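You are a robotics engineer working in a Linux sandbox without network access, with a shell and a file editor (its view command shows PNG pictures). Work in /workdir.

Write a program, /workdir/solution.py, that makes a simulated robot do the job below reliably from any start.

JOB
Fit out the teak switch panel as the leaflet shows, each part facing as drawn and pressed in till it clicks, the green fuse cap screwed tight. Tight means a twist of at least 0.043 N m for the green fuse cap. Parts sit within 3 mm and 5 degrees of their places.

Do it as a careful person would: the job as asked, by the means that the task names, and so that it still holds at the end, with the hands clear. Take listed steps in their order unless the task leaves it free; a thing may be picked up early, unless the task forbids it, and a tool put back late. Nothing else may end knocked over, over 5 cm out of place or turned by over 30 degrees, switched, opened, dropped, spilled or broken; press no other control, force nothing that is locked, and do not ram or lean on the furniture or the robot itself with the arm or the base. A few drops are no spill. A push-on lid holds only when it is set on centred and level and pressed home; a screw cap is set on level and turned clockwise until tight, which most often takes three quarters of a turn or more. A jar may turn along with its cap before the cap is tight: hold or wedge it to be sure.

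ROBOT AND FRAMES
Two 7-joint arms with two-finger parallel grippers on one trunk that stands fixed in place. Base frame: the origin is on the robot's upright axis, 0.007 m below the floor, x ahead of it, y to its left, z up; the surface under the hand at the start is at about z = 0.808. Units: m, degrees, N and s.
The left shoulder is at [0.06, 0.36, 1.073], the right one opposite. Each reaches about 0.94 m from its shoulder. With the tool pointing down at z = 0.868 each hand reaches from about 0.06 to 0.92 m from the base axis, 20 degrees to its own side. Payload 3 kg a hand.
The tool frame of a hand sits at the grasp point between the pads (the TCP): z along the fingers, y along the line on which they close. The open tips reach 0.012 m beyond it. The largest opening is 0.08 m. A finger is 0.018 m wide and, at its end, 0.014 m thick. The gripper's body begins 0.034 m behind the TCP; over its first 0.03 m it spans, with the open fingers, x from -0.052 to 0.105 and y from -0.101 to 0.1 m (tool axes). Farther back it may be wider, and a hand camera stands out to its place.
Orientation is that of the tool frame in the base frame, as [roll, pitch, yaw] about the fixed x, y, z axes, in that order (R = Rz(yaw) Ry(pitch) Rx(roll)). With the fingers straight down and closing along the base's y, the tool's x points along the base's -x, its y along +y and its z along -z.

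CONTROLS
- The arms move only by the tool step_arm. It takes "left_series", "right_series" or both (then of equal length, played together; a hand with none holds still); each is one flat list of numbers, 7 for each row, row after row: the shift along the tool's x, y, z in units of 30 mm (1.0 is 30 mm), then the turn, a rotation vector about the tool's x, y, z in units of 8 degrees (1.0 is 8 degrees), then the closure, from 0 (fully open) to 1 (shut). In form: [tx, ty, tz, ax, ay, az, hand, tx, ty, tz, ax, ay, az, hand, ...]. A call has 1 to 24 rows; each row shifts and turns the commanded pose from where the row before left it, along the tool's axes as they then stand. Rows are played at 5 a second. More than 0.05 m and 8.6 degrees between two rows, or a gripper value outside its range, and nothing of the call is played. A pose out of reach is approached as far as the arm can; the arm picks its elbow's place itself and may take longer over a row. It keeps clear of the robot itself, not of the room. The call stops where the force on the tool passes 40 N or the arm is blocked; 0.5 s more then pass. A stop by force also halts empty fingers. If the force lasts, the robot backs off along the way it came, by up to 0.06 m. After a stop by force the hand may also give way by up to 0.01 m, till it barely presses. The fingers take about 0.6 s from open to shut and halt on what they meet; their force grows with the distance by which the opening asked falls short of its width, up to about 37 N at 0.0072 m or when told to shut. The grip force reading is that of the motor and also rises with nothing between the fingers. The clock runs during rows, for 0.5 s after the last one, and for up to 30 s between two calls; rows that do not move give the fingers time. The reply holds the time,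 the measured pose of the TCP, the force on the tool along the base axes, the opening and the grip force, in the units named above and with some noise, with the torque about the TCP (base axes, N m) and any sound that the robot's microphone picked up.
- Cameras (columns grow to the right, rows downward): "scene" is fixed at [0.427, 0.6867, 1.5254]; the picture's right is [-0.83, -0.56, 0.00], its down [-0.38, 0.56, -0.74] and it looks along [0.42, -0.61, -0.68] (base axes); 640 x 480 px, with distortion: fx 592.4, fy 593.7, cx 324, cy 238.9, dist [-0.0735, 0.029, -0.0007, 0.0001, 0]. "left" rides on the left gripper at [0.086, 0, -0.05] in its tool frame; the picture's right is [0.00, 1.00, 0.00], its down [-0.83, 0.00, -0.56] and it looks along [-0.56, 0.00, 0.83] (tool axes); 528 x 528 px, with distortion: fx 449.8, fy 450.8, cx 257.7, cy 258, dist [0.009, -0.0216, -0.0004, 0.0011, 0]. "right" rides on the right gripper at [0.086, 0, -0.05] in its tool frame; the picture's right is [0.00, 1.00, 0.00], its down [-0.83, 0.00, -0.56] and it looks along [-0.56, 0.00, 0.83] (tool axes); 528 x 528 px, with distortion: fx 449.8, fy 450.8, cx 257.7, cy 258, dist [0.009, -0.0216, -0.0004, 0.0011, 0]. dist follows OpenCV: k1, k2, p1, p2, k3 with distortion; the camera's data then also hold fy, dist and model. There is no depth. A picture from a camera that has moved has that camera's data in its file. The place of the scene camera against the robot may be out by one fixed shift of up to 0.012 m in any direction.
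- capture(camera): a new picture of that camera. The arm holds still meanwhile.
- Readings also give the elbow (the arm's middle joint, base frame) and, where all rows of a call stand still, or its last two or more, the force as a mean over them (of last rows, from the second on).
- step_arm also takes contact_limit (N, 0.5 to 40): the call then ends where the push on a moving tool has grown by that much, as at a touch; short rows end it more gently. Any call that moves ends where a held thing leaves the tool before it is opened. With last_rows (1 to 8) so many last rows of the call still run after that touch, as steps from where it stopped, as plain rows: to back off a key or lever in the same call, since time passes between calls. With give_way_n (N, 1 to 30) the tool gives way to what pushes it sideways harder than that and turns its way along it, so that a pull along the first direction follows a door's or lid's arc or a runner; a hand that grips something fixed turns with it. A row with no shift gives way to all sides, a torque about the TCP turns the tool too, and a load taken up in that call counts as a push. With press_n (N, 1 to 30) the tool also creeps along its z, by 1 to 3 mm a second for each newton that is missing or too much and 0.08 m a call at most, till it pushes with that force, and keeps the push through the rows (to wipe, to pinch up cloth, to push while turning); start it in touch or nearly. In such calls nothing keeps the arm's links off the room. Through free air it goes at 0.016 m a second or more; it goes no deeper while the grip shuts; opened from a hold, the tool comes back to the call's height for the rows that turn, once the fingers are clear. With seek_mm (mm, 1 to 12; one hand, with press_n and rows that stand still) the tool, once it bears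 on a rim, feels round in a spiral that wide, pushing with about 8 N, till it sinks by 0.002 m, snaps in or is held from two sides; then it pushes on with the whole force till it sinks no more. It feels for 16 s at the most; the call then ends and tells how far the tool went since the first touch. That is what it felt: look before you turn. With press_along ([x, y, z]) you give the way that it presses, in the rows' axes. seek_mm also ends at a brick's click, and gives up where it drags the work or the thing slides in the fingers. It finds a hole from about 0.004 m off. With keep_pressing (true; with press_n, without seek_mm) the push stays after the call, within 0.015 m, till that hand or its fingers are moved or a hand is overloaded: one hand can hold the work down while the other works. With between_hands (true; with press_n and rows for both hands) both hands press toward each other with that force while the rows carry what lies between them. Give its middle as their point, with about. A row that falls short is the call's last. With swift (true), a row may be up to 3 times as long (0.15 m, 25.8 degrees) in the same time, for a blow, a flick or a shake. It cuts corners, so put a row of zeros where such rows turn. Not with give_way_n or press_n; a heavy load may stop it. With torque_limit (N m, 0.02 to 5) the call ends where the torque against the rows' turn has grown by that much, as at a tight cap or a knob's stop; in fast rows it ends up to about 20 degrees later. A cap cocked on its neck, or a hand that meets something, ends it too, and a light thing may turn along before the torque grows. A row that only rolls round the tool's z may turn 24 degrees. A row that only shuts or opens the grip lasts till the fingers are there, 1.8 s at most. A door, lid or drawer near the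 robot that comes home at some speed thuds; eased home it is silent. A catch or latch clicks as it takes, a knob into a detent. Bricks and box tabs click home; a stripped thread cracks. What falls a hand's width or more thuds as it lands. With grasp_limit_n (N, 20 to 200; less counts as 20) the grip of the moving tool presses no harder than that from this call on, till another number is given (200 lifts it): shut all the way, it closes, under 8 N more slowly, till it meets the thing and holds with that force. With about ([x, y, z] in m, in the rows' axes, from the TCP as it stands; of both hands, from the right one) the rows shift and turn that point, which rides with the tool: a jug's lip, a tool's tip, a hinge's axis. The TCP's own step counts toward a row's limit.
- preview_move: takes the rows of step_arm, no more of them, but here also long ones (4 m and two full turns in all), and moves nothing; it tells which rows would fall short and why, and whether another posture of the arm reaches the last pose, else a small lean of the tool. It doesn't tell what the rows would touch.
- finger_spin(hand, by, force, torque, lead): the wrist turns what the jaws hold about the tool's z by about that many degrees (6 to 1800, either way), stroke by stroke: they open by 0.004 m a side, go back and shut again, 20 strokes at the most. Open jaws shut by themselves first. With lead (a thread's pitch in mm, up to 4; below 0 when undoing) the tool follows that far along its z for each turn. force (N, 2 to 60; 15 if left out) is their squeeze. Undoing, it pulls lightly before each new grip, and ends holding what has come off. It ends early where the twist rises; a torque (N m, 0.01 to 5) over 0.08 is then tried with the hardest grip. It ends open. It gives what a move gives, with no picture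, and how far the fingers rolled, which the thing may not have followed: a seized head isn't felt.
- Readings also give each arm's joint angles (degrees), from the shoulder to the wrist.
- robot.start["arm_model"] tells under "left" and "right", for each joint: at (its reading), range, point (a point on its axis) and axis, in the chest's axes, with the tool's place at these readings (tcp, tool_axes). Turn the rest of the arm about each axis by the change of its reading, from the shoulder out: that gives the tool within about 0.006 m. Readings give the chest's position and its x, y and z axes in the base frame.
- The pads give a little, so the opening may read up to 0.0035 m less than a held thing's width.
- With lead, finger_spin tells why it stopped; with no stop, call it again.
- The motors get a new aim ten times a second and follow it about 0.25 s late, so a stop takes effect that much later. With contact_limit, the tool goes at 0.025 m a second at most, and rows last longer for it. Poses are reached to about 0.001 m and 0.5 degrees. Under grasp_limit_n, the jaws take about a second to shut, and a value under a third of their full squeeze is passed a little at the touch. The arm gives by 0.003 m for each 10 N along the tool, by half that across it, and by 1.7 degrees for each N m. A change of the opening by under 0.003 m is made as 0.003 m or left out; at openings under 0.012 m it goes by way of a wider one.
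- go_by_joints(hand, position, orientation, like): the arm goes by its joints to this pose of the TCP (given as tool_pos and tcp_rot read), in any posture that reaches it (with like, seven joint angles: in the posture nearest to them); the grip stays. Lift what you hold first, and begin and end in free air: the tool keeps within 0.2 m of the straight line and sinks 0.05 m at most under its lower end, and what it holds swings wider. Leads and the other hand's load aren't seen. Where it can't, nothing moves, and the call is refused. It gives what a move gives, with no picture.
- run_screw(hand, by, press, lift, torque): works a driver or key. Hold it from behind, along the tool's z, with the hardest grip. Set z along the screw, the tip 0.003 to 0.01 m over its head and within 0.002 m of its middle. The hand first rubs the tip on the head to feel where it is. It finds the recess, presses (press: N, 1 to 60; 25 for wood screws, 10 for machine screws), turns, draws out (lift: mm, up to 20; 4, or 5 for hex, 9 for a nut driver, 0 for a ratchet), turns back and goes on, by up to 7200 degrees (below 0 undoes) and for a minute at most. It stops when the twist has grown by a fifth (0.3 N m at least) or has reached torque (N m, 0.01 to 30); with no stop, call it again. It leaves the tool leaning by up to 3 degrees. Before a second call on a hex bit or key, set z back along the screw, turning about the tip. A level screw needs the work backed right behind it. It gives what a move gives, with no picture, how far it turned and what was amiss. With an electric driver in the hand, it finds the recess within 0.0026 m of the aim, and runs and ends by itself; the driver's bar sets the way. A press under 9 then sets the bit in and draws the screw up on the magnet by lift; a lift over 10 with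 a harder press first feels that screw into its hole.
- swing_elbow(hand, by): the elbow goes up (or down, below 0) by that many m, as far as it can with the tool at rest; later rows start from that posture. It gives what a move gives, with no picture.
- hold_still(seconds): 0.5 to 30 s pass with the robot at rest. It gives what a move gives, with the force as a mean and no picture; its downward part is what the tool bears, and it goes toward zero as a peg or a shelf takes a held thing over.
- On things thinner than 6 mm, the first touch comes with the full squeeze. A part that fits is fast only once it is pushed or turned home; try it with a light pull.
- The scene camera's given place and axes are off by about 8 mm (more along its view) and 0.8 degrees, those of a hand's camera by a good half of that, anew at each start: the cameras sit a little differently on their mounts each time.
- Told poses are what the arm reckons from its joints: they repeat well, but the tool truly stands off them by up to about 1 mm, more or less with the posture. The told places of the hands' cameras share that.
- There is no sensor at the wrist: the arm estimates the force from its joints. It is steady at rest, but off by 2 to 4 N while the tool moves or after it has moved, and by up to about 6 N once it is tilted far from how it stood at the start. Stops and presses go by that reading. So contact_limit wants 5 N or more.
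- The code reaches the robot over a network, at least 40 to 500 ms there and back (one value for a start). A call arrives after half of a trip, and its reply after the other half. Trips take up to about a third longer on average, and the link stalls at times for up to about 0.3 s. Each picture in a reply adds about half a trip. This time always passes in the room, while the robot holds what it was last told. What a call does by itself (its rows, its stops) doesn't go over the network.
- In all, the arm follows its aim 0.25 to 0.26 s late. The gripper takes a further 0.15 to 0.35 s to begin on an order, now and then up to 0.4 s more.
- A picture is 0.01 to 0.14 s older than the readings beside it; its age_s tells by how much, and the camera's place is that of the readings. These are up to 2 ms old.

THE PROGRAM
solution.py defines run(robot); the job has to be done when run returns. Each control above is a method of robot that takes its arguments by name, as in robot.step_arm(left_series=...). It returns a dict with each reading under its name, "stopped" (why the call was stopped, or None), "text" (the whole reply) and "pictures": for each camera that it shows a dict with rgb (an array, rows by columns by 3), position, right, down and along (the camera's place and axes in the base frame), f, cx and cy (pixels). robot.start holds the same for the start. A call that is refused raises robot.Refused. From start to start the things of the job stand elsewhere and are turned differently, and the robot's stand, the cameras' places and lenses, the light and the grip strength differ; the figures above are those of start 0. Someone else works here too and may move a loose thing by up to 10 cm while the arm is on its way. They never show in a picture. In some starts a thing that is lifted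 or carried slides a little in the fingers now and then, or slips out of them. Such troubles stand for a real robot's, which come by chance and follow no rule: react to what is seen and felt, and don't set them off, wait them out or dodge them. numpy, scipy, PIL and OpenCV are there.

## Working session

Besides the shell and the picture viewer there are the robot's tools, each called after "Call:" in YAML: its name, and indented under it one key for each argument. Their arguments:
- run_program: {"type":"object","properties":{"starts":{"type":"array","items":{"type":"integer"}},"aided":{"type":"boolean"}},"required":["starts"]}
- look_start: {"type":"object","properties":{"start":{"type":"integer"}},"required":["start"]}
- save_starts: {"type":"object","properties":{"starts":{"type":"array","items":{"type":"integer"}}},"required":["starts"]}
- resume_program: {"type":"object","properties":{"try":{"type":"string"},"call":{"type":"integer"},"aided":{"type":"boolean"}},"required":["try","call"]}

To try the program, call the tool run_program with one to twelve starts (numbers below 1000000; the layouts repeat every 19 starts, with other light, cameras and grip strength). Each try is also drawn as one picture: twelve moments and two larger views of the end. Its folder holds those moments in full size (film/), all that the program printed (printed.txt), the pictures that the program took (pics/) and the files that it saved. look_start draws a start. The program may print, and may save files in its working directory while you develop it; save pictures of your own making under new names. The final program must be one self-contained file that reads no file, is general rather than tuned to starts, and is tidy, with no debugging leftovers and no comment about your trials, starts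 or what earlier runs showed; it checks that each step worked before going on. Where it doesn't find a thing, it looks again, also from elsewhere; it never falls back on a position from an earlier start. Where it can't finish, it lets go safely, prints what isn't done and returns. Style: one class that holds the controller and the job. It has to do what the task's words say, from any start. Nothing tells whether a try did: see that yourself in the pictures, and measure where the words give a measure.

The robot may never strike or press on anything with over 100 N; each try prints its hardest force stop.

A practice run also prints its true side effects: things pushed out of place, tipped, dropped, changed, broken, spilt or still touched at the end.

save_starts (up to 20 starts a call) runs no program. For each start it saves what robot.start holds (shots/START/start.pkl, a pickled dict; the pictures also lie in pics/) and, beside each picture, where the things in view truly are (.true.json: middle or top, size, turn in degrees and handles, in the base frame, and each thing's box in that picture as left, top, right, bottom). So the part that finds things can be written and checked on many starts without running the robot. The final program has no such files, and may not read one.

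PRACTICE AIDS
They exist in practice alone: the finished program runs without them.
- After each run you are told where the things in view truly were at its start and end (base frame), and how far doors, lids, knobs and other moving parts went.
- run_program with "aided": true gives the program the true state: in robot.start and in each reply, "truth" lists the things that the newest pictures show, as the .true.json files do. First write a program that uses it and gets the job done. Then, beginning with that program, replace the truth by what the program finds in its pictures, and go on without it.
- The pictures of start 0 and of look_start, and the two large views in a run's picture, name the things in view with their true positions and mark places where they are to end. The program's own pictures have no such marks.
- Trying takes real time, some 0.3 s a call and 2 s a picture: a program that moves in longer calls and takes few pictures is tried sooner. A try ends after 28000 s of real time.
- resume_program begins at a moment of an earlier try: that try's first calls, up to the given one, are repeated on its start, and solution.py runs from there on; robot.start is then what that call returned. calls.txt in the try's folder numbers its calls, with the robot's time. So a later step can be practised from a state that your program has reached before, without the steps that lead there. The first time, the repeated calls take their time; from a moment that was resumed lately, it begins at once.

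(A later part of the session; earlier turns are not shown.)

```bash
cd /workdir && cat src/f_looking.py; cat dev.py
```

```text
    # Looking.

    def things(self, *left_out):
        """Shapes and poses of what may stand in a camera's way."""
        standing = [self.panel, self.leaflet, *self.loose, *self.fitted]
        return [(thing.form, thing.pose) for thing in standing if not any(thing is t for t in left_out)]

    def look(self, arm):
        picture = self.call("capture", camera=arm.name)["pictures"][arm.name]
        tool = arm.bias @ camera_pose(picture) @ inverse(arm.told_mount)
        jaw = shift(y=self.reply[arm.name + "_opening"] / 2)
        view = Record(tool=tool, pose=tool @ arm.mount, fx=picture["f"], fy=picture.get("fy", picture["f"]),
                      cx=picture["cx"], cy=picture["cy"], dist=picture.get("dist", [0] * 5), tones=None,
                      rgb=cv2.GaussianBlur(picture["rgb"].astype(np.float32), (0, 0), 0.7),
                      fingers=[(FINGER, tool @ turn("z", a) @ jaw) for a in (0, 180)])
        if self.panel:
            self.balance(arm, view)
        return view

    def balance(self, arm, view):
        """Sets a picture's colours against the cloth, or from close by against how it has looked so far."""
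        cream = np.median(arm.creams, axis=0)
        view.close = view.tool[2, 3] < self.panel.pose[2, 3] + 0.11
        cloth = ground_grid(self.table, (-0.135, 0.26), (-0.385, 0.385), 4 * MM).reshape(-1, 3)
        pixels, inside = project(view, cloth)
        inside[inside] = ~hidden(cloth[inside], view.pose[:3, 3], self.things() + view.fingers)
        if inside.sum() > 1200 and not view.close:
            cream, mean = cream_of(view.rgb, pixels[inside])
            arm.creams.append(mean)
        view.tones = tones_of(view.rgb) - np.float32(cream)
        view.tones[(view.rgb.max(-1) > 248) & (view.rgb.min(-1) > 200), 1:] = PAINTS["white"][1:3]

    def look_at(self, arm, point, facing, reach):
        """Takes a picture of a point, with the tool facing as asked or as near to that as is safe."""
        changes = list(itertools.product((0, 12, 24), range(0, 360, 45), range(-60, 61, 20), (1, 1.2, 1.5)))
        poses = []
        for tilt, toward, yaw, farther in changes:
            turned = lean(tilt, toward) @ turn("z", yaw) @ facing
            poses.append(shift(*point - apply(turned @ arm.mount, [0, 0, reach * farther])) @ turned)
        return self.look_from(arm, np.array(poses), abs(np.array(changes)) @ [0.08, 0, 0.04, 4])

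    def look_from(self, arm, poses, fees):
        """Takes a picture from the best of some tool poses that the arm gets to."""
        arm.opening = OPEN
        for _ in range(3):
            costs = self.effort(arm, poses, np.full(len(poses), OPEN), moving=True) + self.qualms(arm, poses)
            if self.try_travel(arm, poses[np.argmin(costs + fees)]):
                return self.look(arm)
        raise RuntimeError(f"the {arm.name} arm does not get to where it has to look")

    def set_room(self, pose):
        """Takes the pose in which the panel is first found, and with it that of the table and the leaflet."""
        self.panel = Record(name="panel", form=PANEL, pose=pose)
        self.table = pose @ shift(z=-PANEL_HEIGHT)
        self.leaflet = Record(form=LEAFLET, pose=self.table @ LEAFLET_PLACE)
        self.map_out()

    def move_panel(self, pose):
        """Follows the panel and what is fitted to it, where it has slid over the table."""
        gone = inverse(self.panel.pose) @ pose
        if np.linalg.norm(apply(gone, PANEL.corners) - PANEL.corners, axis=1).max() > 1.5 * MM:
            self.panel.pose = self.panel.pose @ shift(*gone[:2, 3]) @ turn("z", heading(gone[:, 0]))
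            for part, seat in zip(self.fitted, SEATS):
                part.pose = self.panel.pose @ seat.place

    def find_panel(self):
        for arm, (x, y) in itertools.product(self.arms, ((0.56, 0.03), (0.5, 0.25), (0.45, -0.05))):
            self.travel(arm, shift(x, y * arm.side, arm.shoulder[2] + 0.03) @ DOWN)
            found = spot_panel(self.look(arm), np.arange(0.79, 0.92, 0.012), range(-30, 31, 3))
            if found.support > 0.55:
                self.set_room(shift(*found.pose[:3, 3]) @ turn("z", heading(found.pose[:, 0])))
                return
        raise RuntimeError("the panel is not in sight")

    def calibrate(self, arm):
        """Measures how the hand's camera truly sits, from pictures of the panel from five sides."""
        pose, sightings = self.panel.pose, []
        toward = heading(pose[:3, 3] - arm.shoulder)
        for yaw, tilt in ((0, 20), (70, 8), (0, 0), (-70, 8), (-150, 30)):
            facing = lean(tilt, toward) @ turn("z", toward + arm.side * yaw) @ DOWN
            view = self.look_at(arm, apply(pose, [-0.015, 0, 0]), facing, 0.255)
            view.tones = None
            heights, yaws = pose[2, 3] + np.arange(-3, 4) * 6 * MM, heading(pose[:, 0]) + np.r_[-1.5, 0, 1.5]
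            found = max(spot_panel(view, heights, yaws),
                        fit(PANEL, pose, [view], (15, 15, 15, 1.5, 1.5, 4), axes=pose, reaches=(4, 2, 1.2)),
                        key=lambda result: result.support)
            if found.support > 0.6:
                doubt = np.linalg.inv(found.sharpness) + np.diag([0.3, 0.3, 0.3, 0.08, 0.08, 0.08]) ** 2
                weight = np.linalg.inv(np.linalg.cholesky(doubt))
                sightings.append((view.tool, inverse(view.pose) @ found.pose, weight))
                arm.mount, pose = adjust_mount(arm.mount, arm.told_mount, pose, sightings)
        if len(sightings) < 3:
            raise RuntimeError(f"the {arm.name} camera does not make out the panel")
        return pose

    def survey(self):
        """Finds the panel and the loose parts anew, and looks from elsewhere while any is amiss."""
        views, ahead = [], heading(self.table[:, 0])
        for outlooks in OUTLOOKS:
            self.map_out()
            for arm in sorted(self.arms, key=lambda arm: -distance(arm.aim, arm.home)):
                for x, y, yaw, tilt in outlooks + self.chance.normal(0, [0.005, 0.005, 4, 1], (len(outlooks), 4)):
                    facing = lean(tilt, ahead) @ turn("z", ahead + arm.side * yaw) @ DOWN
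                    views.append(self.look_at(arm, apply(self.table, [x, y * arm.side, 0]), facing, 0.325))
            self.follow_panel(views)
            self.gather(views)
            if not self.amiss():
                break
        self.map_out()

    def follow_panel(self, views):
        def fit_at(guess):
            return fit(assembly(len(self.fitted)), guess, plain, (8, 8, 1, 0.2, 0.2, 4), reaches=(6, 3, 1.5))

        plain, pose = [Record(**vars(view) | {"tones": None}) for view in views], self.panel.pose
        seen = fit_at(pose)
        for view in plain:
            if seen.support < 0.45:
                guess = spot_panel(view, [pose[2, 3]], heading(pose[:, 0]) + np.arange(-30, 31, 3)).pose
                seen = max(seen, fit_at(guess), key=lambda found: found.support)
        if seen.support > 0.35:
            self.move_panel(seen.pose)

    def wanted(self):
        return [seat.name for seat in SEATS[len(self.fitted):]] + ["block"]

    def amiss(self):
        """The names of the parts that have not been made out clearly."""
        return Counter(self.wanted()[:-1]) - Counter(part.name for part in self.loose if rating(part) > 1.45)

    def gather(self, views):
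        """Makes out the loose parts: where they were, at rest on the table, in the open seat, or astray."""
        known, self.loose = self.loose, []
        others, seat = self.things(), SEATS[len(self.fitted)]
        guesses = [(part.name, part.pose) for part in known]
        guesses += propose(set(self.wanted()), views, self.table, (-0.17, 0.3), (-0.42, 0.42), others)
        found = [examine(name, pose, views, others) for name, pose in guesses]
        found += [examine(seat.name, self.panel.pose @ seat.place @ turn("x", tilt) @ shift(z=z), views, others, ASKEW)
                  for z in np.arange(MM, seat.entry, 3 * MM) for tilt in (-15, 0, 15)]
        self.name_parts(found, known, views)
        for name in self.amiss():
            self.loose = [part for part in self.loose if rating(part) > 1.45]
            for poses in self.strays(name, views):
                finds = [examine(name, pose, views, self.things(), ASKEW, (4, 3, 2, 1.2)) for pose in poses]
                found += finds
                if any(rating(part) > 1.5 and convincing(part) and self.can_lie(part) for part in finds):
                    break
            self.name_parts(found, known, views)

    def strays(self, name, views):
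        """Sets of poses to try for a part that has fallen: lying on the panel, wedged in a slot, or anyhow."""
        yield [pose for level in (0, 12 * MM) for _, pose in
               propose([name], views, self.panel.pose @ shift(z=level), (-0.12, 0.12), (-0.15, 0.15), self.things())]
        yield [self.panel.pose @ seat.place @ shift(pitch / 8 * MM, 0, 13 * MM) @ turn("y", pitch) @ turn("z", yaw)
               for seat in SEATS[len(self.fitted):] for family in (NARROW, WIDE) if {name, seat.name} <= set(family)
               for pitch in range(-45, 46, 15) for yaw in range(0, 360 // TURNS_ALIKE[name], 180)]
        self.map_out()
        surface = np.dstack([relief_cells(), self.relief[0] - MARGINS[0]])[::2, ::2]
        surface[inland(surface) < 0, 2] = 10
        yield from hunt(name, apply(self.table, surface), views, self.things(), self.chance)

    def can_lie(self, part):
        """Whether a find is clear of the panel's wood, the table, the leaflet and other parts, and does not float."""
        points = apply(part.pose, part.form.edge)
        by_panel, over = apply(inverse(self.panel.pose), points), apply(inverse(self.table), points)
        outside = depth(PANEL.hulls[0], by_panel)
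        in_row = (abs(abs(by_panel[:, 0]) - max(ROWS) * MM) < 0.024) & (by_panel[:, 2] > -0.026)
        return (in_row[outside < -2.5 * MM].all() and outside.max() > 7 * MM and inland(over.mean(0)) > 0
                and -3.5 * MM < over[:, 2].min() < (0.07 if outside.min() < 0.02 else 0.036)
                and depth(LEAFLET.hulls[0], apply(inverse(self.leaflet.pose), points.mean(0))) > 5 * MM
                and not any(overlap(part, other) for other in self.loose + self.fitted))

    def name_parts(self, found, known, views):
        """Takes the best finds as the loose parts, and shares the wanted names out among them."""
        self.loose = []
        for part in sorted(filter(convincing, found), key=lambda part: -part.merit):
            if self.can_lie(part):
                self.loose.append(part)
        wanted = self.wanted()
        options = [readings(part, views, self.things(part)) for part in self.loose]
        worth = np.zeros((len(options), len(wanted)))
        for (i, named), (j, name) in itertools.product(enumerate(options), enumerate(wanted)):
            if name in named:
                stayed = any(old.name == name and distance(old.pose, named[name].pose) < 5 * MM for old in known)
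                worth[i, j] = max(named[name].merit / (named[name].sight + 300) + 0.05 * stayed, 0)
        self.loose = []
        for i, j in zip(*linear_sum_assignment(worth, maximize=True)):
            if worth[i, j] > 0.5 * worth[i].max():
                part = options[i][wanted[j]]
                part.odds = {name: min(rating(other) - rating(part), 0) for name, other in options[i].items()}
                self.loose.append(part)

    def check_neighbours(self, view, part):
        """Makes sure that the things around a part still lie as they did, and refreshes their poses."""
        for other in self.loose:
            if other is not part and distance(other.pose, part.pose) < 0.15:
                others = self.things(other) + [(part.form, part.pose)]
                seen = examine(other.name, other.pose, [view], others, (2, 2, 0.5, 1, 1, 2), (3, 1.5))
                if seen.sight > 250 and rating(seen) < 0.4:
                    raise RuntimeError(f"the {other.name} is no longer where it was")
                if seen.sight > 400 and rating(seen) > 1.7:
                    other.pose = seen.pose

    def recognise(self, view, part):
        """Corrects a part's name and facing where a close picture plainly shows otherwise."""
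        others = self.things(part)
        believed = examine(part.name, part.pose, [view], others, (1, 1, 1, 1, 1, 2), (2, 1.2))
        best = max(readings(part, [view], others, (1, 1, 1, 1, 1, 2)).values(),
                   key=lambda option: rating(option) + part.odds[option.name] * (option.name != part.name))
        if rating(best) + part.odds[best.name] < rating(believed) + 0.2 or best.name not in self.wanted():
            return True
        kin = [other for other in self.loose if other.name == best.name != part.name]
        if kin:
            mistaken = max(kin, key=lambda other: other.odds[part.name])
            mistaken.name, mistaken.form = part.name, part.form
        part.name, part.form, part.pose = best.name, best.form, best.pose
        return False

    def review(self, view, part):
        """Refreshes a part's pose from a close picture."""
        self.check_neighbours(view, part)
        seen = max((examine(part.name, shift(x * MM, y * MM) @ part.pose, [view], self.things(part),
                            (3, 3, 0.7, 1, 1, 4), (3, 2, 1.2)) for x in (-3, 0, 3) for y in (-3, 0, 3)),
                   key=lambda found: rating(found) - 30 * distance(found.pose, part.pose))
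        part.pose = seen.pose
        if not self.recognise(view, part):
            seen = examine(part.name, part.pose, [view], self.things(part))
        if rating(seen) < 1.3:
            raise RuntimeError(f"the {part.name} is no longer where it was")

    def check_square(self, view, part):
        """Measures how far a part that was pinched askew has come square to the pads."""
        square = view.tool @ inverse(part.grasp)
        unmoved = min(view.tool @ inverse(part.picked) @ part.pose @ symmetries(part.name),
                      key=lambda pose: angle(pose, square))
        if angle(unmoved, square) > 10:
            seen = max((examine(part.name, shift(*y * MM * view.tool[:3, 1]) @ pose, [view], (),
                                (1.5, 2, 1.5, 1, 1, 1), (2, 1.5, 0.7), view.tool)
                        for pose in [square, *straight(square, unmoved, sweep=4)] for y in (-3, 0, 3)), key=rating)
            part.grasp = inverse(seen.pose) @ view.tool

    def check_hold(self, arm, view):
        """Measures how the part sits in the fingers, and tells whether that is about as it was thought to."""
        def trial(x, z, pitch, twist, freedom):
            pose = view.tool @ shift(x * MM, 0, z * MM) @ turn("y", pitch) @ turn("z", twist) @ inverse(part.grasp)
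            return examine(part.name, pose, [view], (), (3, 0.7, 3, *freedom), (3, 1.5, 0.7), view.tool)

        def merit(seen):
            length, found = traced(part.form, seen.pose, view)
            slid, turned = np.linalg.norm(departure(seen.pose, expected, view.tool).reshape(2, 3), axis=1)
            doubt = (seen is not steady) + slid ** 0.5 + (turned > 2) * (1 + turned ** 0.5)
            return 2 * (found - 0.3 * length) / max(usual, length / 1.3) + 0.3 * seen.colour - 0.1 * doubt

        part = arm.held
        if self.reply[arm.name + "_opening"] < part.width - 6 * MM:
            raise RuntimeError(f"the {part.name} has left the fingers")
        expected = view.tool @ inverse(part.grasp)
        usual = traced(part.form, expected, view)[0] + 1
        steady = examine(part.name, expected, [view], (), (1, 0.4, 0.15, 0.2, 0.15, 0.3), (1.5, 0.7),
                         view.tool @ turn("y", -55))
        trials = [steady]
        for x, z in itertools.product((-3, 0, 3), (-3, 0, 3, 6)):
            trials += [trial(x, z, 0, 0, (1, 0.3, 1)), *(trial(x, z, a, 0, (1, 4, 1)) for a in (-8, 0, 8))]
        if max(trials, key=merit).support < 0.5:
            shifts = (-12, -6, 0, 6, 12)
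            wide = [*itertools.product(shifts, shifts, range(-45, 46, 15), [0]),
                    *itertools.product(shifts[1:4], shifts[1:4], (-15, 0, 15), (-20, -10, 10, 20))]
            trials += [trial(*start, (3, 5, 3)) for start in wide]
        seen = max(trials, key=merit)
        if rating(seen) < 1 or seen.support < 0.25:
            raise RuntimeError(f"the {part.name} is not made out in the fingers")
        part.pose, part.support = seen.pose, seen.support
        self.recognise(view, part)
        part.grasp = inverse(part.pose) @ view.tool
        return distance(part.pose, expected) < 2.5 * MM and angle(part.pose, expected) < 3

    def sight(self, view, host, *carried):
        """The pose of the panel or the block, as the arm that took a close picture reckons it."""
        form = assembly(len(self.fitted)) if host is self.panel else host.form
        others = self.things(host, *self.fitted) + [(part.form, part.pose) for part in carried]
        plain = [Record(**vars(view) | {"tones": None})]
        fits = [fit(form, host.pose, plain, (1.5, 1.5, 1, 0.1, 0.1, 0.4), others, reaches=(2, 1, 0.6))]
        fits += [fit(form, host.pose @ shift(x * MM, y * MM), plain, (4, 4, 0.7, 0.1, 0.1, 3), others,
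                     reaches=(3, 2, 1, 0.6)) for x in (-5, 0, 5) for y in (-5, 0, 5)]
        seen = max(fits, key=lambda found: found.support - 10 * distance(found.pose, host.pose))
        a_slot_off = [fit(form, seen.pose @ shift(y=y * MM), plain, (1.5, 1.5, 1, 0.1, 0.1, 1), others,
                          reaches=(2, 1, 0.6)).support for y in (-PITCH, PITCH)]
        least, lead = (0.42, 0.09) if distance(seen.pose, host.pose) > 2 * MM else (0.35, 0.17)
        if seen.support < max(least, max(a_slot_off) - lead):
            raise RuntimeError(f"the {host.name} is no longer where it was")
        if host is self.panel:
            self.move_panel(seen.pose)
        return seen.pose

    def check_seated(self, view, part, place, entry):
        """Measures how a part stands over its place."""
        others = self.things(part)
        seen = max((examine(part.name, shift(z=z) @ place, [view], others, (1, 1, 2, 2, 2, 2), (2, 1, 0.7))
                    for z in np.arange(MM, entry, 2 * MM)), key=rating)
        part.pose = seen.pose
        if rating(seen) < 1.25 or angle(seen.pose, place) > 8 or not self.recognise(view, part):
            raise RuntimeError(f"the {part.name} does not stand in its seat")

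    def inspect(self):
        """Looks the finished panel over from two sides, to be sure that each part is still in its seat."""
        self.map_out()
        ahead, views = heading(self.table[:, 0]), []
        for arm in self.arms:
            facing = lean(10, ahead) @ turn("z", ahead - 20 * arm.side) @ DOWN
            views.append(self.look_at(arm, apply(self.panel.pose, [-0.02, 0, 0]), facing, 0.28))
        self.follow_panel(views)
        for part in self.fitted:
            colour, sight = colour_match(part.form, part.pose, views, self.things(part))
            if colour <= -0.3 * sight:
                raise RuntimeError(f"the {part.name} is not made out in its seat")

import glob,pickle,time,json,sys
_src=''.join(open(f).read() for f in sorted(glob.glob('/workdir/src/*.py'))); open('/tmp/all.py','w').write(_src); exec(compile(_src,'/tmp/all.py','exec'))
from mont import mont
np.set_printoptions(precision=3,suppress=True,linewidth=170)
def draw(view,things,im=None,others=(),s=1):
    if im is None: im=cv2.resize((255*(np.clip(view.rgb[...,::-1],0,255)/255)**.8).astype(np.uint8),None,fx=s,fy=s,interpolation=cv2.INTER_CUBIC)
    for form,pose in things:
        i,p,px,n=visible_edges(form,pose,view,others)
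        for a in (px+.5)*s-.5: cv2.circle(im,tuple((a*16).round().astype(int)),8,(255,0,255),-1,cv2.LINE_AA,4)
    return im
def flip(im): return im[::-1,::-1].copy()
def campose(c):
    U,_,V=np.linalg.svd(np.array([c['right'],c['down'],c['along']]).T)
    return rigid(U@V,c['position'])
def mkview(c,mount):
    return Record(tones=None,close=False,hand=c['hand'],tool=c['T'],pose=c['T']@mount,rgb=cv2.GaussianBlur(c['rgb'].astype(np.float32),(0,0),.7),fx=c['f'],fy=c['fy'],cx=c['cx'],cy=c['cy'],dist=c['dist'],fingers=[(FINGER,c['T']@turn('z',a)@shift(y=c['opening']/2)) for a in (0,180)])
NAMES={'pilot lamp module':'pilot lamp','fuse holder module':'fuse holder','white switch module':'switch','fan regulator module':'regulator','red main switch module':'main switch','grey blank module':'blank','socket module':'socket','blue bell push module':'bell push','blue cover frame':'cover frame','green fuse cap':'fuse cap','black regulator knob':'knob','yellow socket guard':'socket guard'}
def truepose(t):
    n=NAMES[t['name']]
    return n,shift(*t['centre'])@turn('z',t['yaw']+90)@turn('x',-t.get('tilt',0))@shift(*-SHAPES[n].middle)
def load(n):
    S=pickle.load(open(f'/workdir/sur/{n}.pkl','rb')); cal=pickle.load(open('/workdir/cal.pkl','rb'))[n]
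    V=[mkview(c,cal[c['hand']][0]) for c in S]
    tr={(t['name'],tuple(t['centre'])):t for c in S for t in c['truth'] or []}
    return V,cal,list(tr.values())
def crop(v,things,c,half=60,s=3,text='',others=()):
    px,ins=project(v,np.array(c)[None]); u,w=px[0].round().astype(int)
    im=draw(v,things,s=s,others=others); im=cv2.copyMakeBorder(im,*[half*s]*4,cv2.BORDER_CONSTANT)
    im=flip(im[w*s:(w+2*half)*s,u*s:(u+2*half)*s])
    cv2.putText(im,text,(3,14),0,.5,(0,255,255),1); return im
def sees(v,c,m=45):
    px,ins=project(v,np.array(c)[None]); return ins[0] and (px[0]>m).all() and px[0,0]<528-m and px[0,1]<380
def ortho(V,P,z,xr=(-.22,.36),yr=(-.5,.5),step=.0016):
    g=ground_grid(P@shift(z=z),xr,yr,step); st=[]
    for v in V:
        px,ins=project(v,g); ins&=~((px[...,1]>370)&(abs(px[...,0]-264)>130))
        c=sample(v.rgb,px); c[~ins]=np.nan; st.append(c)
    import warnings; warnings.simplefilter('ignore')
    im=np.nan_to_num(np.nanmedian(st,0))[...,::-1].astype(np.uint8)
    for x in np.arange(-.2,.36,.1): im[int((x-xr[0])/step),::4]=(0,255,0)
    for y in np.arange(-.4,.41,.1): im[::4,int((y-yr[0])/step)]=(0,255,0)
    return flip(im)
def ray(v,u,w):
    d=cv2.undistortPoints(np.array([[[u,w]]],float),np.array([[v.fx,0,v.cx],[0,v.fy,v.cy],[0,0,1]]),np.array(v.dist,float))[0,0]
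    return v.pose[:3,:3]@np.r_[d,1]
def tune(make,dims,cases,steps=(1,.5,.25),freedom=(2,2,2,1,1,2)):
    dims=list(dims)
    def sc(d,keep=False):
        f=make(*d); r=[fit(f,c[0],c[1],list(freedom),c[2],reaches=(1.2,)) for c in cases]
        if keep:
            for c,x in zip(cases,r): c[0]=x.pose
        return np.mean([x.support for x in r])
    for st in steps:
        best=sc(dims,True)
        for i in range(len(dims)):
            for sg in (1,-1):
                while 1:
                    d=list(dims); d[i]+=sg*st; s=sc(d)
                    if s<=best: break
                    best,dims=s,d
        print(np.round(dims,2),round(best,3))
    return dims
def room(P):
    G=P@shift(z=-PANEL_HEIGHT)
    return G,[(PANEL,P),(LEAFLET,G@shift(.132,0,.005)@turn('y',-70))]
def tone(v,G,fixed):
    g=ground_grid(G,(-.135,.26),(-.385,.385),.005).reshape(-1,3)
    px,ins=project(v,g); ins[ins]=~hidden(g[ins]+[0,0,.001],v.pose[:3,3],fixed+v.fingers)
    v.tones=tones_of(v.rgb)-cream_of(v.rgb,px[ins])[0]; v.tones[(v.rgb.max(-1) > 248) & (v.rgb.min(-1) > 200), 1:] = PAINTS['white'][1:3]
def reload(run,call):
    """J, arm, view of a saved look"""
    d=pickle.load(open(f'/workdir/runs/{run}/v{call:04d}.pkl','rb')); st=d['state']
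    J=PanelFitter.__new__(PanelFitter); J.seats=list(seats()); J.sounds=''; J.chance=np.random.default_rng(0); J.balks=0
    fat=lambda x: Record(**x,views=[],form=SHAPES[x['name']])
    J.loose=[fat(x) for x in st['loose']]; J.fitted=[fat(x) for x in st['fitted']]
    J.arms=[Record(**dict(a,held=a['held'] and fat(a['held']))) for a in st['arms']]
    J.panel=None
    if st['panel'] is not None: J.set_room(st['table'] @ shift(z=PANEL_HEIGHT) if 'table' in st else st['panel']); J.panel.pose = st['panel']; J.map_out()
    arm=[a for a in J.arms if a.name==d['hand']][0]; v=d['view']
    if not hasattr(arm,'creams'):
        for f in sorted(glob.glob(f'/workdir/runs/{run}/v*.pkl'))[11:23]:
            e=pickle.load(open(f,'rb'))
            if e['hand']==arm.name: arm.creams=getattr(arm,'creams',[])+[a['light'] for a in e['state']['arms'] if a['name']==arm.name]
    for a in J.arms: a.bias=getattr(a,'bias',np.eye(4))
    C=inverse(arm.bias)@v['tool']@arm.told_mount
    pic=dict(rgb=cv2.imdecode(d['jpg'],1),position=C[:3,3],right=C[:3,0],down=C[:3,1],along=C[:3,2],f=v['fx'],fy=v['fy'],cx=v['cx'],cy=v['cy'],dist=v['dist'])
    J.robot=Record(capture=lambda camera:{'text':'','pictures':{camera:pic}}); J.reply={arm.name+'_opening':d['opening']}
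    g=cv2.GaussianBlur; cv2.GaussianBlur=lambda a,*k:a
    try: view=J.look(arm)
    finally: cv2.GaussianBlur=g
    return J,arm,view
def paints_seen(form,pose,view,others=()):
    pts,nor=apply(pose,form.dot),form.dot_normal@pose[:3,:3].T; eye=view.pose[:3,3]
    px,ins=project(view,pts); idx=np.flatnonzero(ins&((unit(eye-pts)*nor).sum(1)>.15)); idx=idx[~hidden(pts[idx],eye,[(form,pose),*view.fingers,*others])]
    if not len(idx): return
    t=sample(view.tones,px[idx]); m=shaded(form.dot_paint,nor)[idx]
    key=np.c_[form.dot_paint[idx],(nor[idx]*2).round()]
    for k in np.unique(key,axis=0):
        g=(key==k).all(1)
        if g.sum()>2: print('   ',list(PAINTS)[int(k[0])],k[1:],g.sum(),np.median(t[g],0).round(2),m[g][0][:3].round(2),evidence(t[g],m[g]).mean().round(2))
def restate(run,seat):
    st=pickle.load(open(f'/workdir/runs/{run}/s{seat:02d}.pkl','rb'))
    J=PanelFitter.__new__(PanelFitter); J.sounds=''; J.chance=np.random.default_rng(0); J.balks=0
    fat=lambda x: Record(**x,form=SHAPES[x['name']])
    J.loose=[fat(x) for x in st['loose']]; J.fitted=[fat(x) for x in st['fitted']]
    J.arms=[Record(**dict(a,held=a['held'] and fat(a['held']))) for a in st['arms']]
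    J.set_room(st['table'] @ shift(z=PANEL_HEIGHT)); J.panel.pose = st['panel']; J.map_out()
    return J
```

```bash
cd /workdir && cat runs/053_start121/pics/1163_left.json; echo; grep -n "PAINTS = " -A22 src/b_shapes.py; grep -n "def evidence" -B3 -A22 src/c_vision*.py; grep -n "def tones_of" -A10 src/c_vision*.py;  grep -n "def cream_of" -A16 src/c_vision*.py; grep -n "def examine" -A25 src/c_vision*.py; grep -n "def rating" -A8 src/c_vision*.py; grep -n "def spot_panel" -A25 src/c_vision*.py
```

```text
{"position": [0.5091, -0.0152, 1.0473], "right": [0.4285, 0.9015, 0.0613], "down": [0.6366, -0.3493, 0.6875], "along": [0.6413, -0.2556, -0.7235], "f": 449.8, "cx": 257.7, "cy": 258.0, "fy": 450.8, "dist": [0.009, -0.0216, -0.0004, 0.0011, 0], "model": "radial", "age_s": 0.09}
110:PAINTS = {
111-    "white": (0.21, -0.04, 0.045, 0.11, 0.025, 0.04),
112-    "bar": (0.27, 0.03, 0.04, 0.15, 0.08, 0.05),
113-    "silver": (0.0, -0.05, 0.07, 0.11, 0.025, 0.04),
114-    "grey": (-0.22, -0.05, 0.065, 0.13, 0.025, 0.045),
115-    "body": (-0.62, -0.05, 0.07, 0.16, 0.025, 0.05),
116-    "black": (-1.05, -0.035, 0.035, 0.19, 0.035, 0.07),
117-    "steel": (-0.6, 0.0, -0.05, 1.0, 0.13, 0.4),
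118-    "hole": (-1.3, 0.0, -0.03, 0.7, 0.1, 0.12),
119-    "bore": (-2.2, 0.0, -0.03, 0.25, 0.1, 0.12),
120-    "red": (-0.7, 0.95, -0.12, 0.22, 0.2, 0.1),
121-    "orange": (-0.55, 0.55, -0.8, 0.25, 0.15, 0.35),
122-    "yellow": (-0.45, 0.14, -1.15, 0.25, 0.04, 0.3),
123-    "green": (-0.83, -0.63, -0.48, 0.2, 0.17, 0.16),
124-    "sky": (-0.35, -0.43, 0.3, 0.15, 0.08, 0.06),
125-    "blue": (-0.55, -0.4, 0.52, 0.17, 0.12, 0.09),
126-    "beech": (-0.42, 0.18, -0.38, 0.22, 0.04, 0.09),
127-    "teak": (-0.9, 0.25, -0.25, 0.3, 0.08, 0.12),
128-}
129-PAINT_TONES = np.array(list(PAINTS.values()))
130-SIDE_SHADE = np.array([-0.6, 0.07, -0.1, 0.13, 0.05, 0.04])
131-HAND_SHADOW = np.array([-1.0, 0.08, -0.3])
132-
src/c_vision2.py-18-    return terms @ light.astype(np.float32), (known @ light).mean(0)
src/c_vision2.py-19-
src/c_vision2.py-20-
src/c_vision2.py:21:def evidence(tones, model, slack=1.0, shadowed=False):
src/c_vision2.py-22-    """How well colours agree with a paint, from -1 to 1, if need be in the hand's shadow."""
src/c_vision2.py-23-    gap = (tones - model[..., :3]) / (slack * model[..., 3:])
src/c_vision2.py-24-    if shadowed:
src/c_vision2.py-25-        dark = HAND_SHADOW / (slack * model[..., 3:])
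src/c_vision2.py-26-        gap -= dark * np.clip((gap * dark).sum(-1) / (dark * dark).sum(-1), 0, 1)[..., None]
src/c_vision2.py-27-    return 2 / (1 + ((gap * gap).sum(-1) / 7) ** 2) - 1
src/c_vision2.py-28-
src/c_vision2.py-29-
src/c_vision2.py-30-def shaded(paints, normals):
src/c_vision2.py-31-    """The colours of paints on faces that point along the normals."""
src/c_vision2.py-32-    return PAINT_TONES[paints] + (1 - normals[..., 2:].clip(0)) * SIDE_SHADE
src/c_vision2.py-33-
src/c_vision2.py-34-
src/c_vision2.py-35-def colour_match(form, pose, views, others=()):
src/c_vision2.py-36-    """The colour evidence for a shape at a pose, summed over its area in sight, and that area."""
src/c_vision2.py-37-    points, normals = apply(pose, form.dot), form.dot_normal @ pose[:3, :3].T
src/c_vision2.py-38-    models = shaded(form.dot_paint, normals)
src/c_vision2.py-39-    total = sight = 0.0
src/c_vision2.py-40-    for view in views:
src/c_vision2.py-41-        eye = view.pose[:3, 3]
src/c_vision2.py-42-        pixels, inside = project(view, points)
src/c_vision2.py-43-        slant = (unit(eye - points) * normals).sum(1)
src/c_vision2.py:1:def tones_of(rgb):
src/c_vision2.py-2-    """Lightness, redness and blueness."""
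src/c_vision2.py-3-    return np.log(rgb + 4) @ np.float32([[1 / 3, 1, 0], [1 / 3, -1, -1], [1 / 3, 0, 1]])
src/c_vision2.py-4-
src/c_vision2.py-5-
src/c_vision2.py-6-def cream_of(rgb, cloth_pixels):
src/c_vision2.py-7-    """The tones of the cloth's cream across a picture, as they change with the light."""
src/c_vision2.py-8-    v, u = np.indices(rgb.shape[:2], np.float32) / len(rgb) * 2 - 1
src/c_vision2.py-9-    terms = np.dstack([30 + 0 * u, u, v, u * u, u * v, v * v])
src/c_vision2.py-10-    at = tuple(cloth_pixels[:, ::-1].round().astype(int).T)
src/c_vision2.py-11-    cloth, known = tones_of(rgb[at]), terms[at]
src/c_vision2.py:6:def cream_of(rgb, cloth_pixels):
src/c_vision2.py-7-    """The tones of the cloth's cream across a picture, as they change with the light."""
src/c_vision2.py-8-    v, u = np.indices(rgb.shape[:2], np.float32) / len(rgb) * 2 - 1
src/c_vision2.py-9-    terms = np.dstack([30 + 0 * u, u, v, u * u, u * v, v * v])
src/c_vision2.py-10-    at = tuple(cloth_pixels[:, ::-1].round().astype(int).T)
src/c_vision2.py-11-    cloth, known = tones_of(rgb[at]), terms[at]
src/c_vision2.py-12-    low, high = np.percentile(cloth[:, 0], [70, 90], method="nearest")
src/c_vision2.py-13-    cream = np.median(cloth[(cloth[:, 0] >= low) & (cloth[:, 0] <= high)], axis=0)
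src/c_vision2.py-14-    for slack in (2, 1.7, 1.4, 1.2, 1, 1):
src/c_vision2.py-15-        weighted = known.T * np.exp(-0.5 * (((cloth - cream) / [0.14, 0.02, 0.025] / slack) ** 2).sum(1))
src/c_vision2.py-16-        light = np.linalg.solve(weighted @ known + 2 * np.eye(6), weighted @ cloth)
src/c_vision2.py-17-        cream = known @ light + [0.04, 0, 0]
src/c_vision2.py-18-    return terms @ light.astype(np.float32), (known @ light).mean(0)
src/c_vision2.py-19-
src/c_vision2.py-20-
src/c_vision2.py-21-def evidence(tones, model, slack=1.0, shadowed=False):
src/c_vision2.py-22-    """How well colours agree with a paint, from -1 to 1, if need be in the hand's shadow."""
src/c_vision2.py:136:def examine(name, pose, views, others, freedom=(5, 5, 1, 2.5, 2.5, 10), reaches=(4, 2, 1.2), axes=None):
src/c_vision2.py-137-    """Fits a part near a pose and rates how well its edges and colours agree with the pictures."""
src/c_vision2.py-138-    form = SHAPES[name]
src/c_vision2.py-139-    views = [view for view in views if project(view, apply(pose, form.edge[::5]))[1].any()]
src/c_vision2.py-140-    part = fit(form, pose, views, freedom, others, axes, reaches)
src/c_vision2.py-141-    part.name, part.form = name, form
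src/c_vision2.py-142-    colour, part.sight = colour_match(form, part.pose, views, others)
src/c_vision2.py-143-    if name == "fuse cap":
src/c_vision2.py-144-        colour += (0.35 * stem_match(part.pose, views, others) - 0.05) * part.sight
src/c_vision2.py-145-    part.colour = colour / (part.sight + 50)
src/c_vision2.py-146-    part.merit = colour + 1.5 * (part.support - 0.45) * part.sight
src/c_vision2.py-147-    return part
src/c_vision2.py-148-
src/c_vision2.py-149-
src/c_vision2.py-150-def rating(part):
src/c_vision2.py-151-    return part.colour + 2 * part.support
src/c_vision2.py-152-
src/c_vision2.py-153-
src/c_vision2.py-154-def convincing(part):
src/c_vision2.py-155-    return part.support > 0.3 and rating(part) > 1.1 and part.sight > 100
src/c_vision2.py-156-
src/c_vision2.py-157-
src/c_vision2.py-158-def lookalikes(name, pose):
src/c_vision2.py-159-    """The parts and poses that a part at a pose can be taken for, itself among them."""
src/c_vision2.py-160-    if name in NARROW + WIDE:
src/c_vision2.py-161-        family, step = (NARROW, 180) if name in NARROW else (WIDE, 90)
src/c_vision2.py:150:def rating(part):
src/c_vision2.py-151-    return part.colour + 2 * part.support
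src/c_vision2.py-152-
src/c_vision2.py-153-
src/c_vision2.py-154-def convincing(part):
src/c_vision2.py-155-    return part.support > 0.3 and rating(part) > 1.1 and part.sight > 100
src/c_vision2.py-156-
src/c_vision2.py-157-
src/c_vision2.py-158-def lookalikes(name, pose):
src/c_vision.py:158:def spot_panel(view, heights, yaws):
src/c_vision.py-159-    """Searches a picture for two grey rims set in teak, and fits the panel there."""
src/c_vision.py-160-    up = PANEL.dot_normal[:, 2] > 0.9
src/c_vision.py-161-    teak, rim = (up & (PANEL.dot_paint == list(PAINTS).index(p)) for p in ("teak", "body"))
src/c_vision.py-162-    weights = teak / teak.sum() - rim / rim.sum()
src/c_vision.py-163-    redness = np.clip(np.log((view.rgb[..., 0] + 8) / (view.rgb[..., 1] + 8)), 0, 0.4) - 0.2
src/c_vision.py-164-    guesses = []
src/c_vision.py-165-    for z in heights:
src/c_vision.py-166-        grid = ground_grid(shift(z=z), (0.35, 1.1), (-0.5, 0.5), 3 * MM)
src/c_vision.py-167-        pixels, inside = project(view, grid)
src/c_vision.py-168-        plan = cv2.blur(sample(redness, pixels) * inside, (2, 2))
src/c_vision.py-169-        for yaw in yaws:
src/c_vision.py-170-            kernel = stamp(apply(turn("z", yaw), PANEL.dot), weights, 3 * MM)
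src/c_vision.py-171-            score = cv2.filter2D(plan, -1, kernel, borderType=cv2.BORDER_CONSTANT)
src/c_vision.py-172-            best = np.unravel_index(score.argmax(), score.shape)
src/c_vision.py-173-            guesses.append((score[best], shift(*grid[best]) @ turn("z", yaw)))
src/c_vision.py-174-    guesses.sort(key=lambda guess: -guess[0])
src/c_vision.py-175-    fits = [fit(PANEL, pose, [view], [15, 15, 15, 1.5, 1.5, 4], axes=pose, reaches=(6, 4, 2, 1.2))
src/c_vision.py-176-            for _, pose in guesses[:4]]
src/c_vision.py-177-    return max(fits, key=lambda found: found.support)
src/c_vision.py-178-
src/c_vision.py-179-
src/c_vision.py-180-def departure(pose, expected, axes):
src/c_vision.py-181-    """How far a pose lies from the expected one, in mm along and degrees about the axes."""
src/c_vision.py-182-    gone = inverse(axes) @ pose @ inverse(expected) @ axes
src/c_vision.py-183-    return np.r_[gone[:3, 3], rotvec(gone[:3, :3])] / UNITS
```

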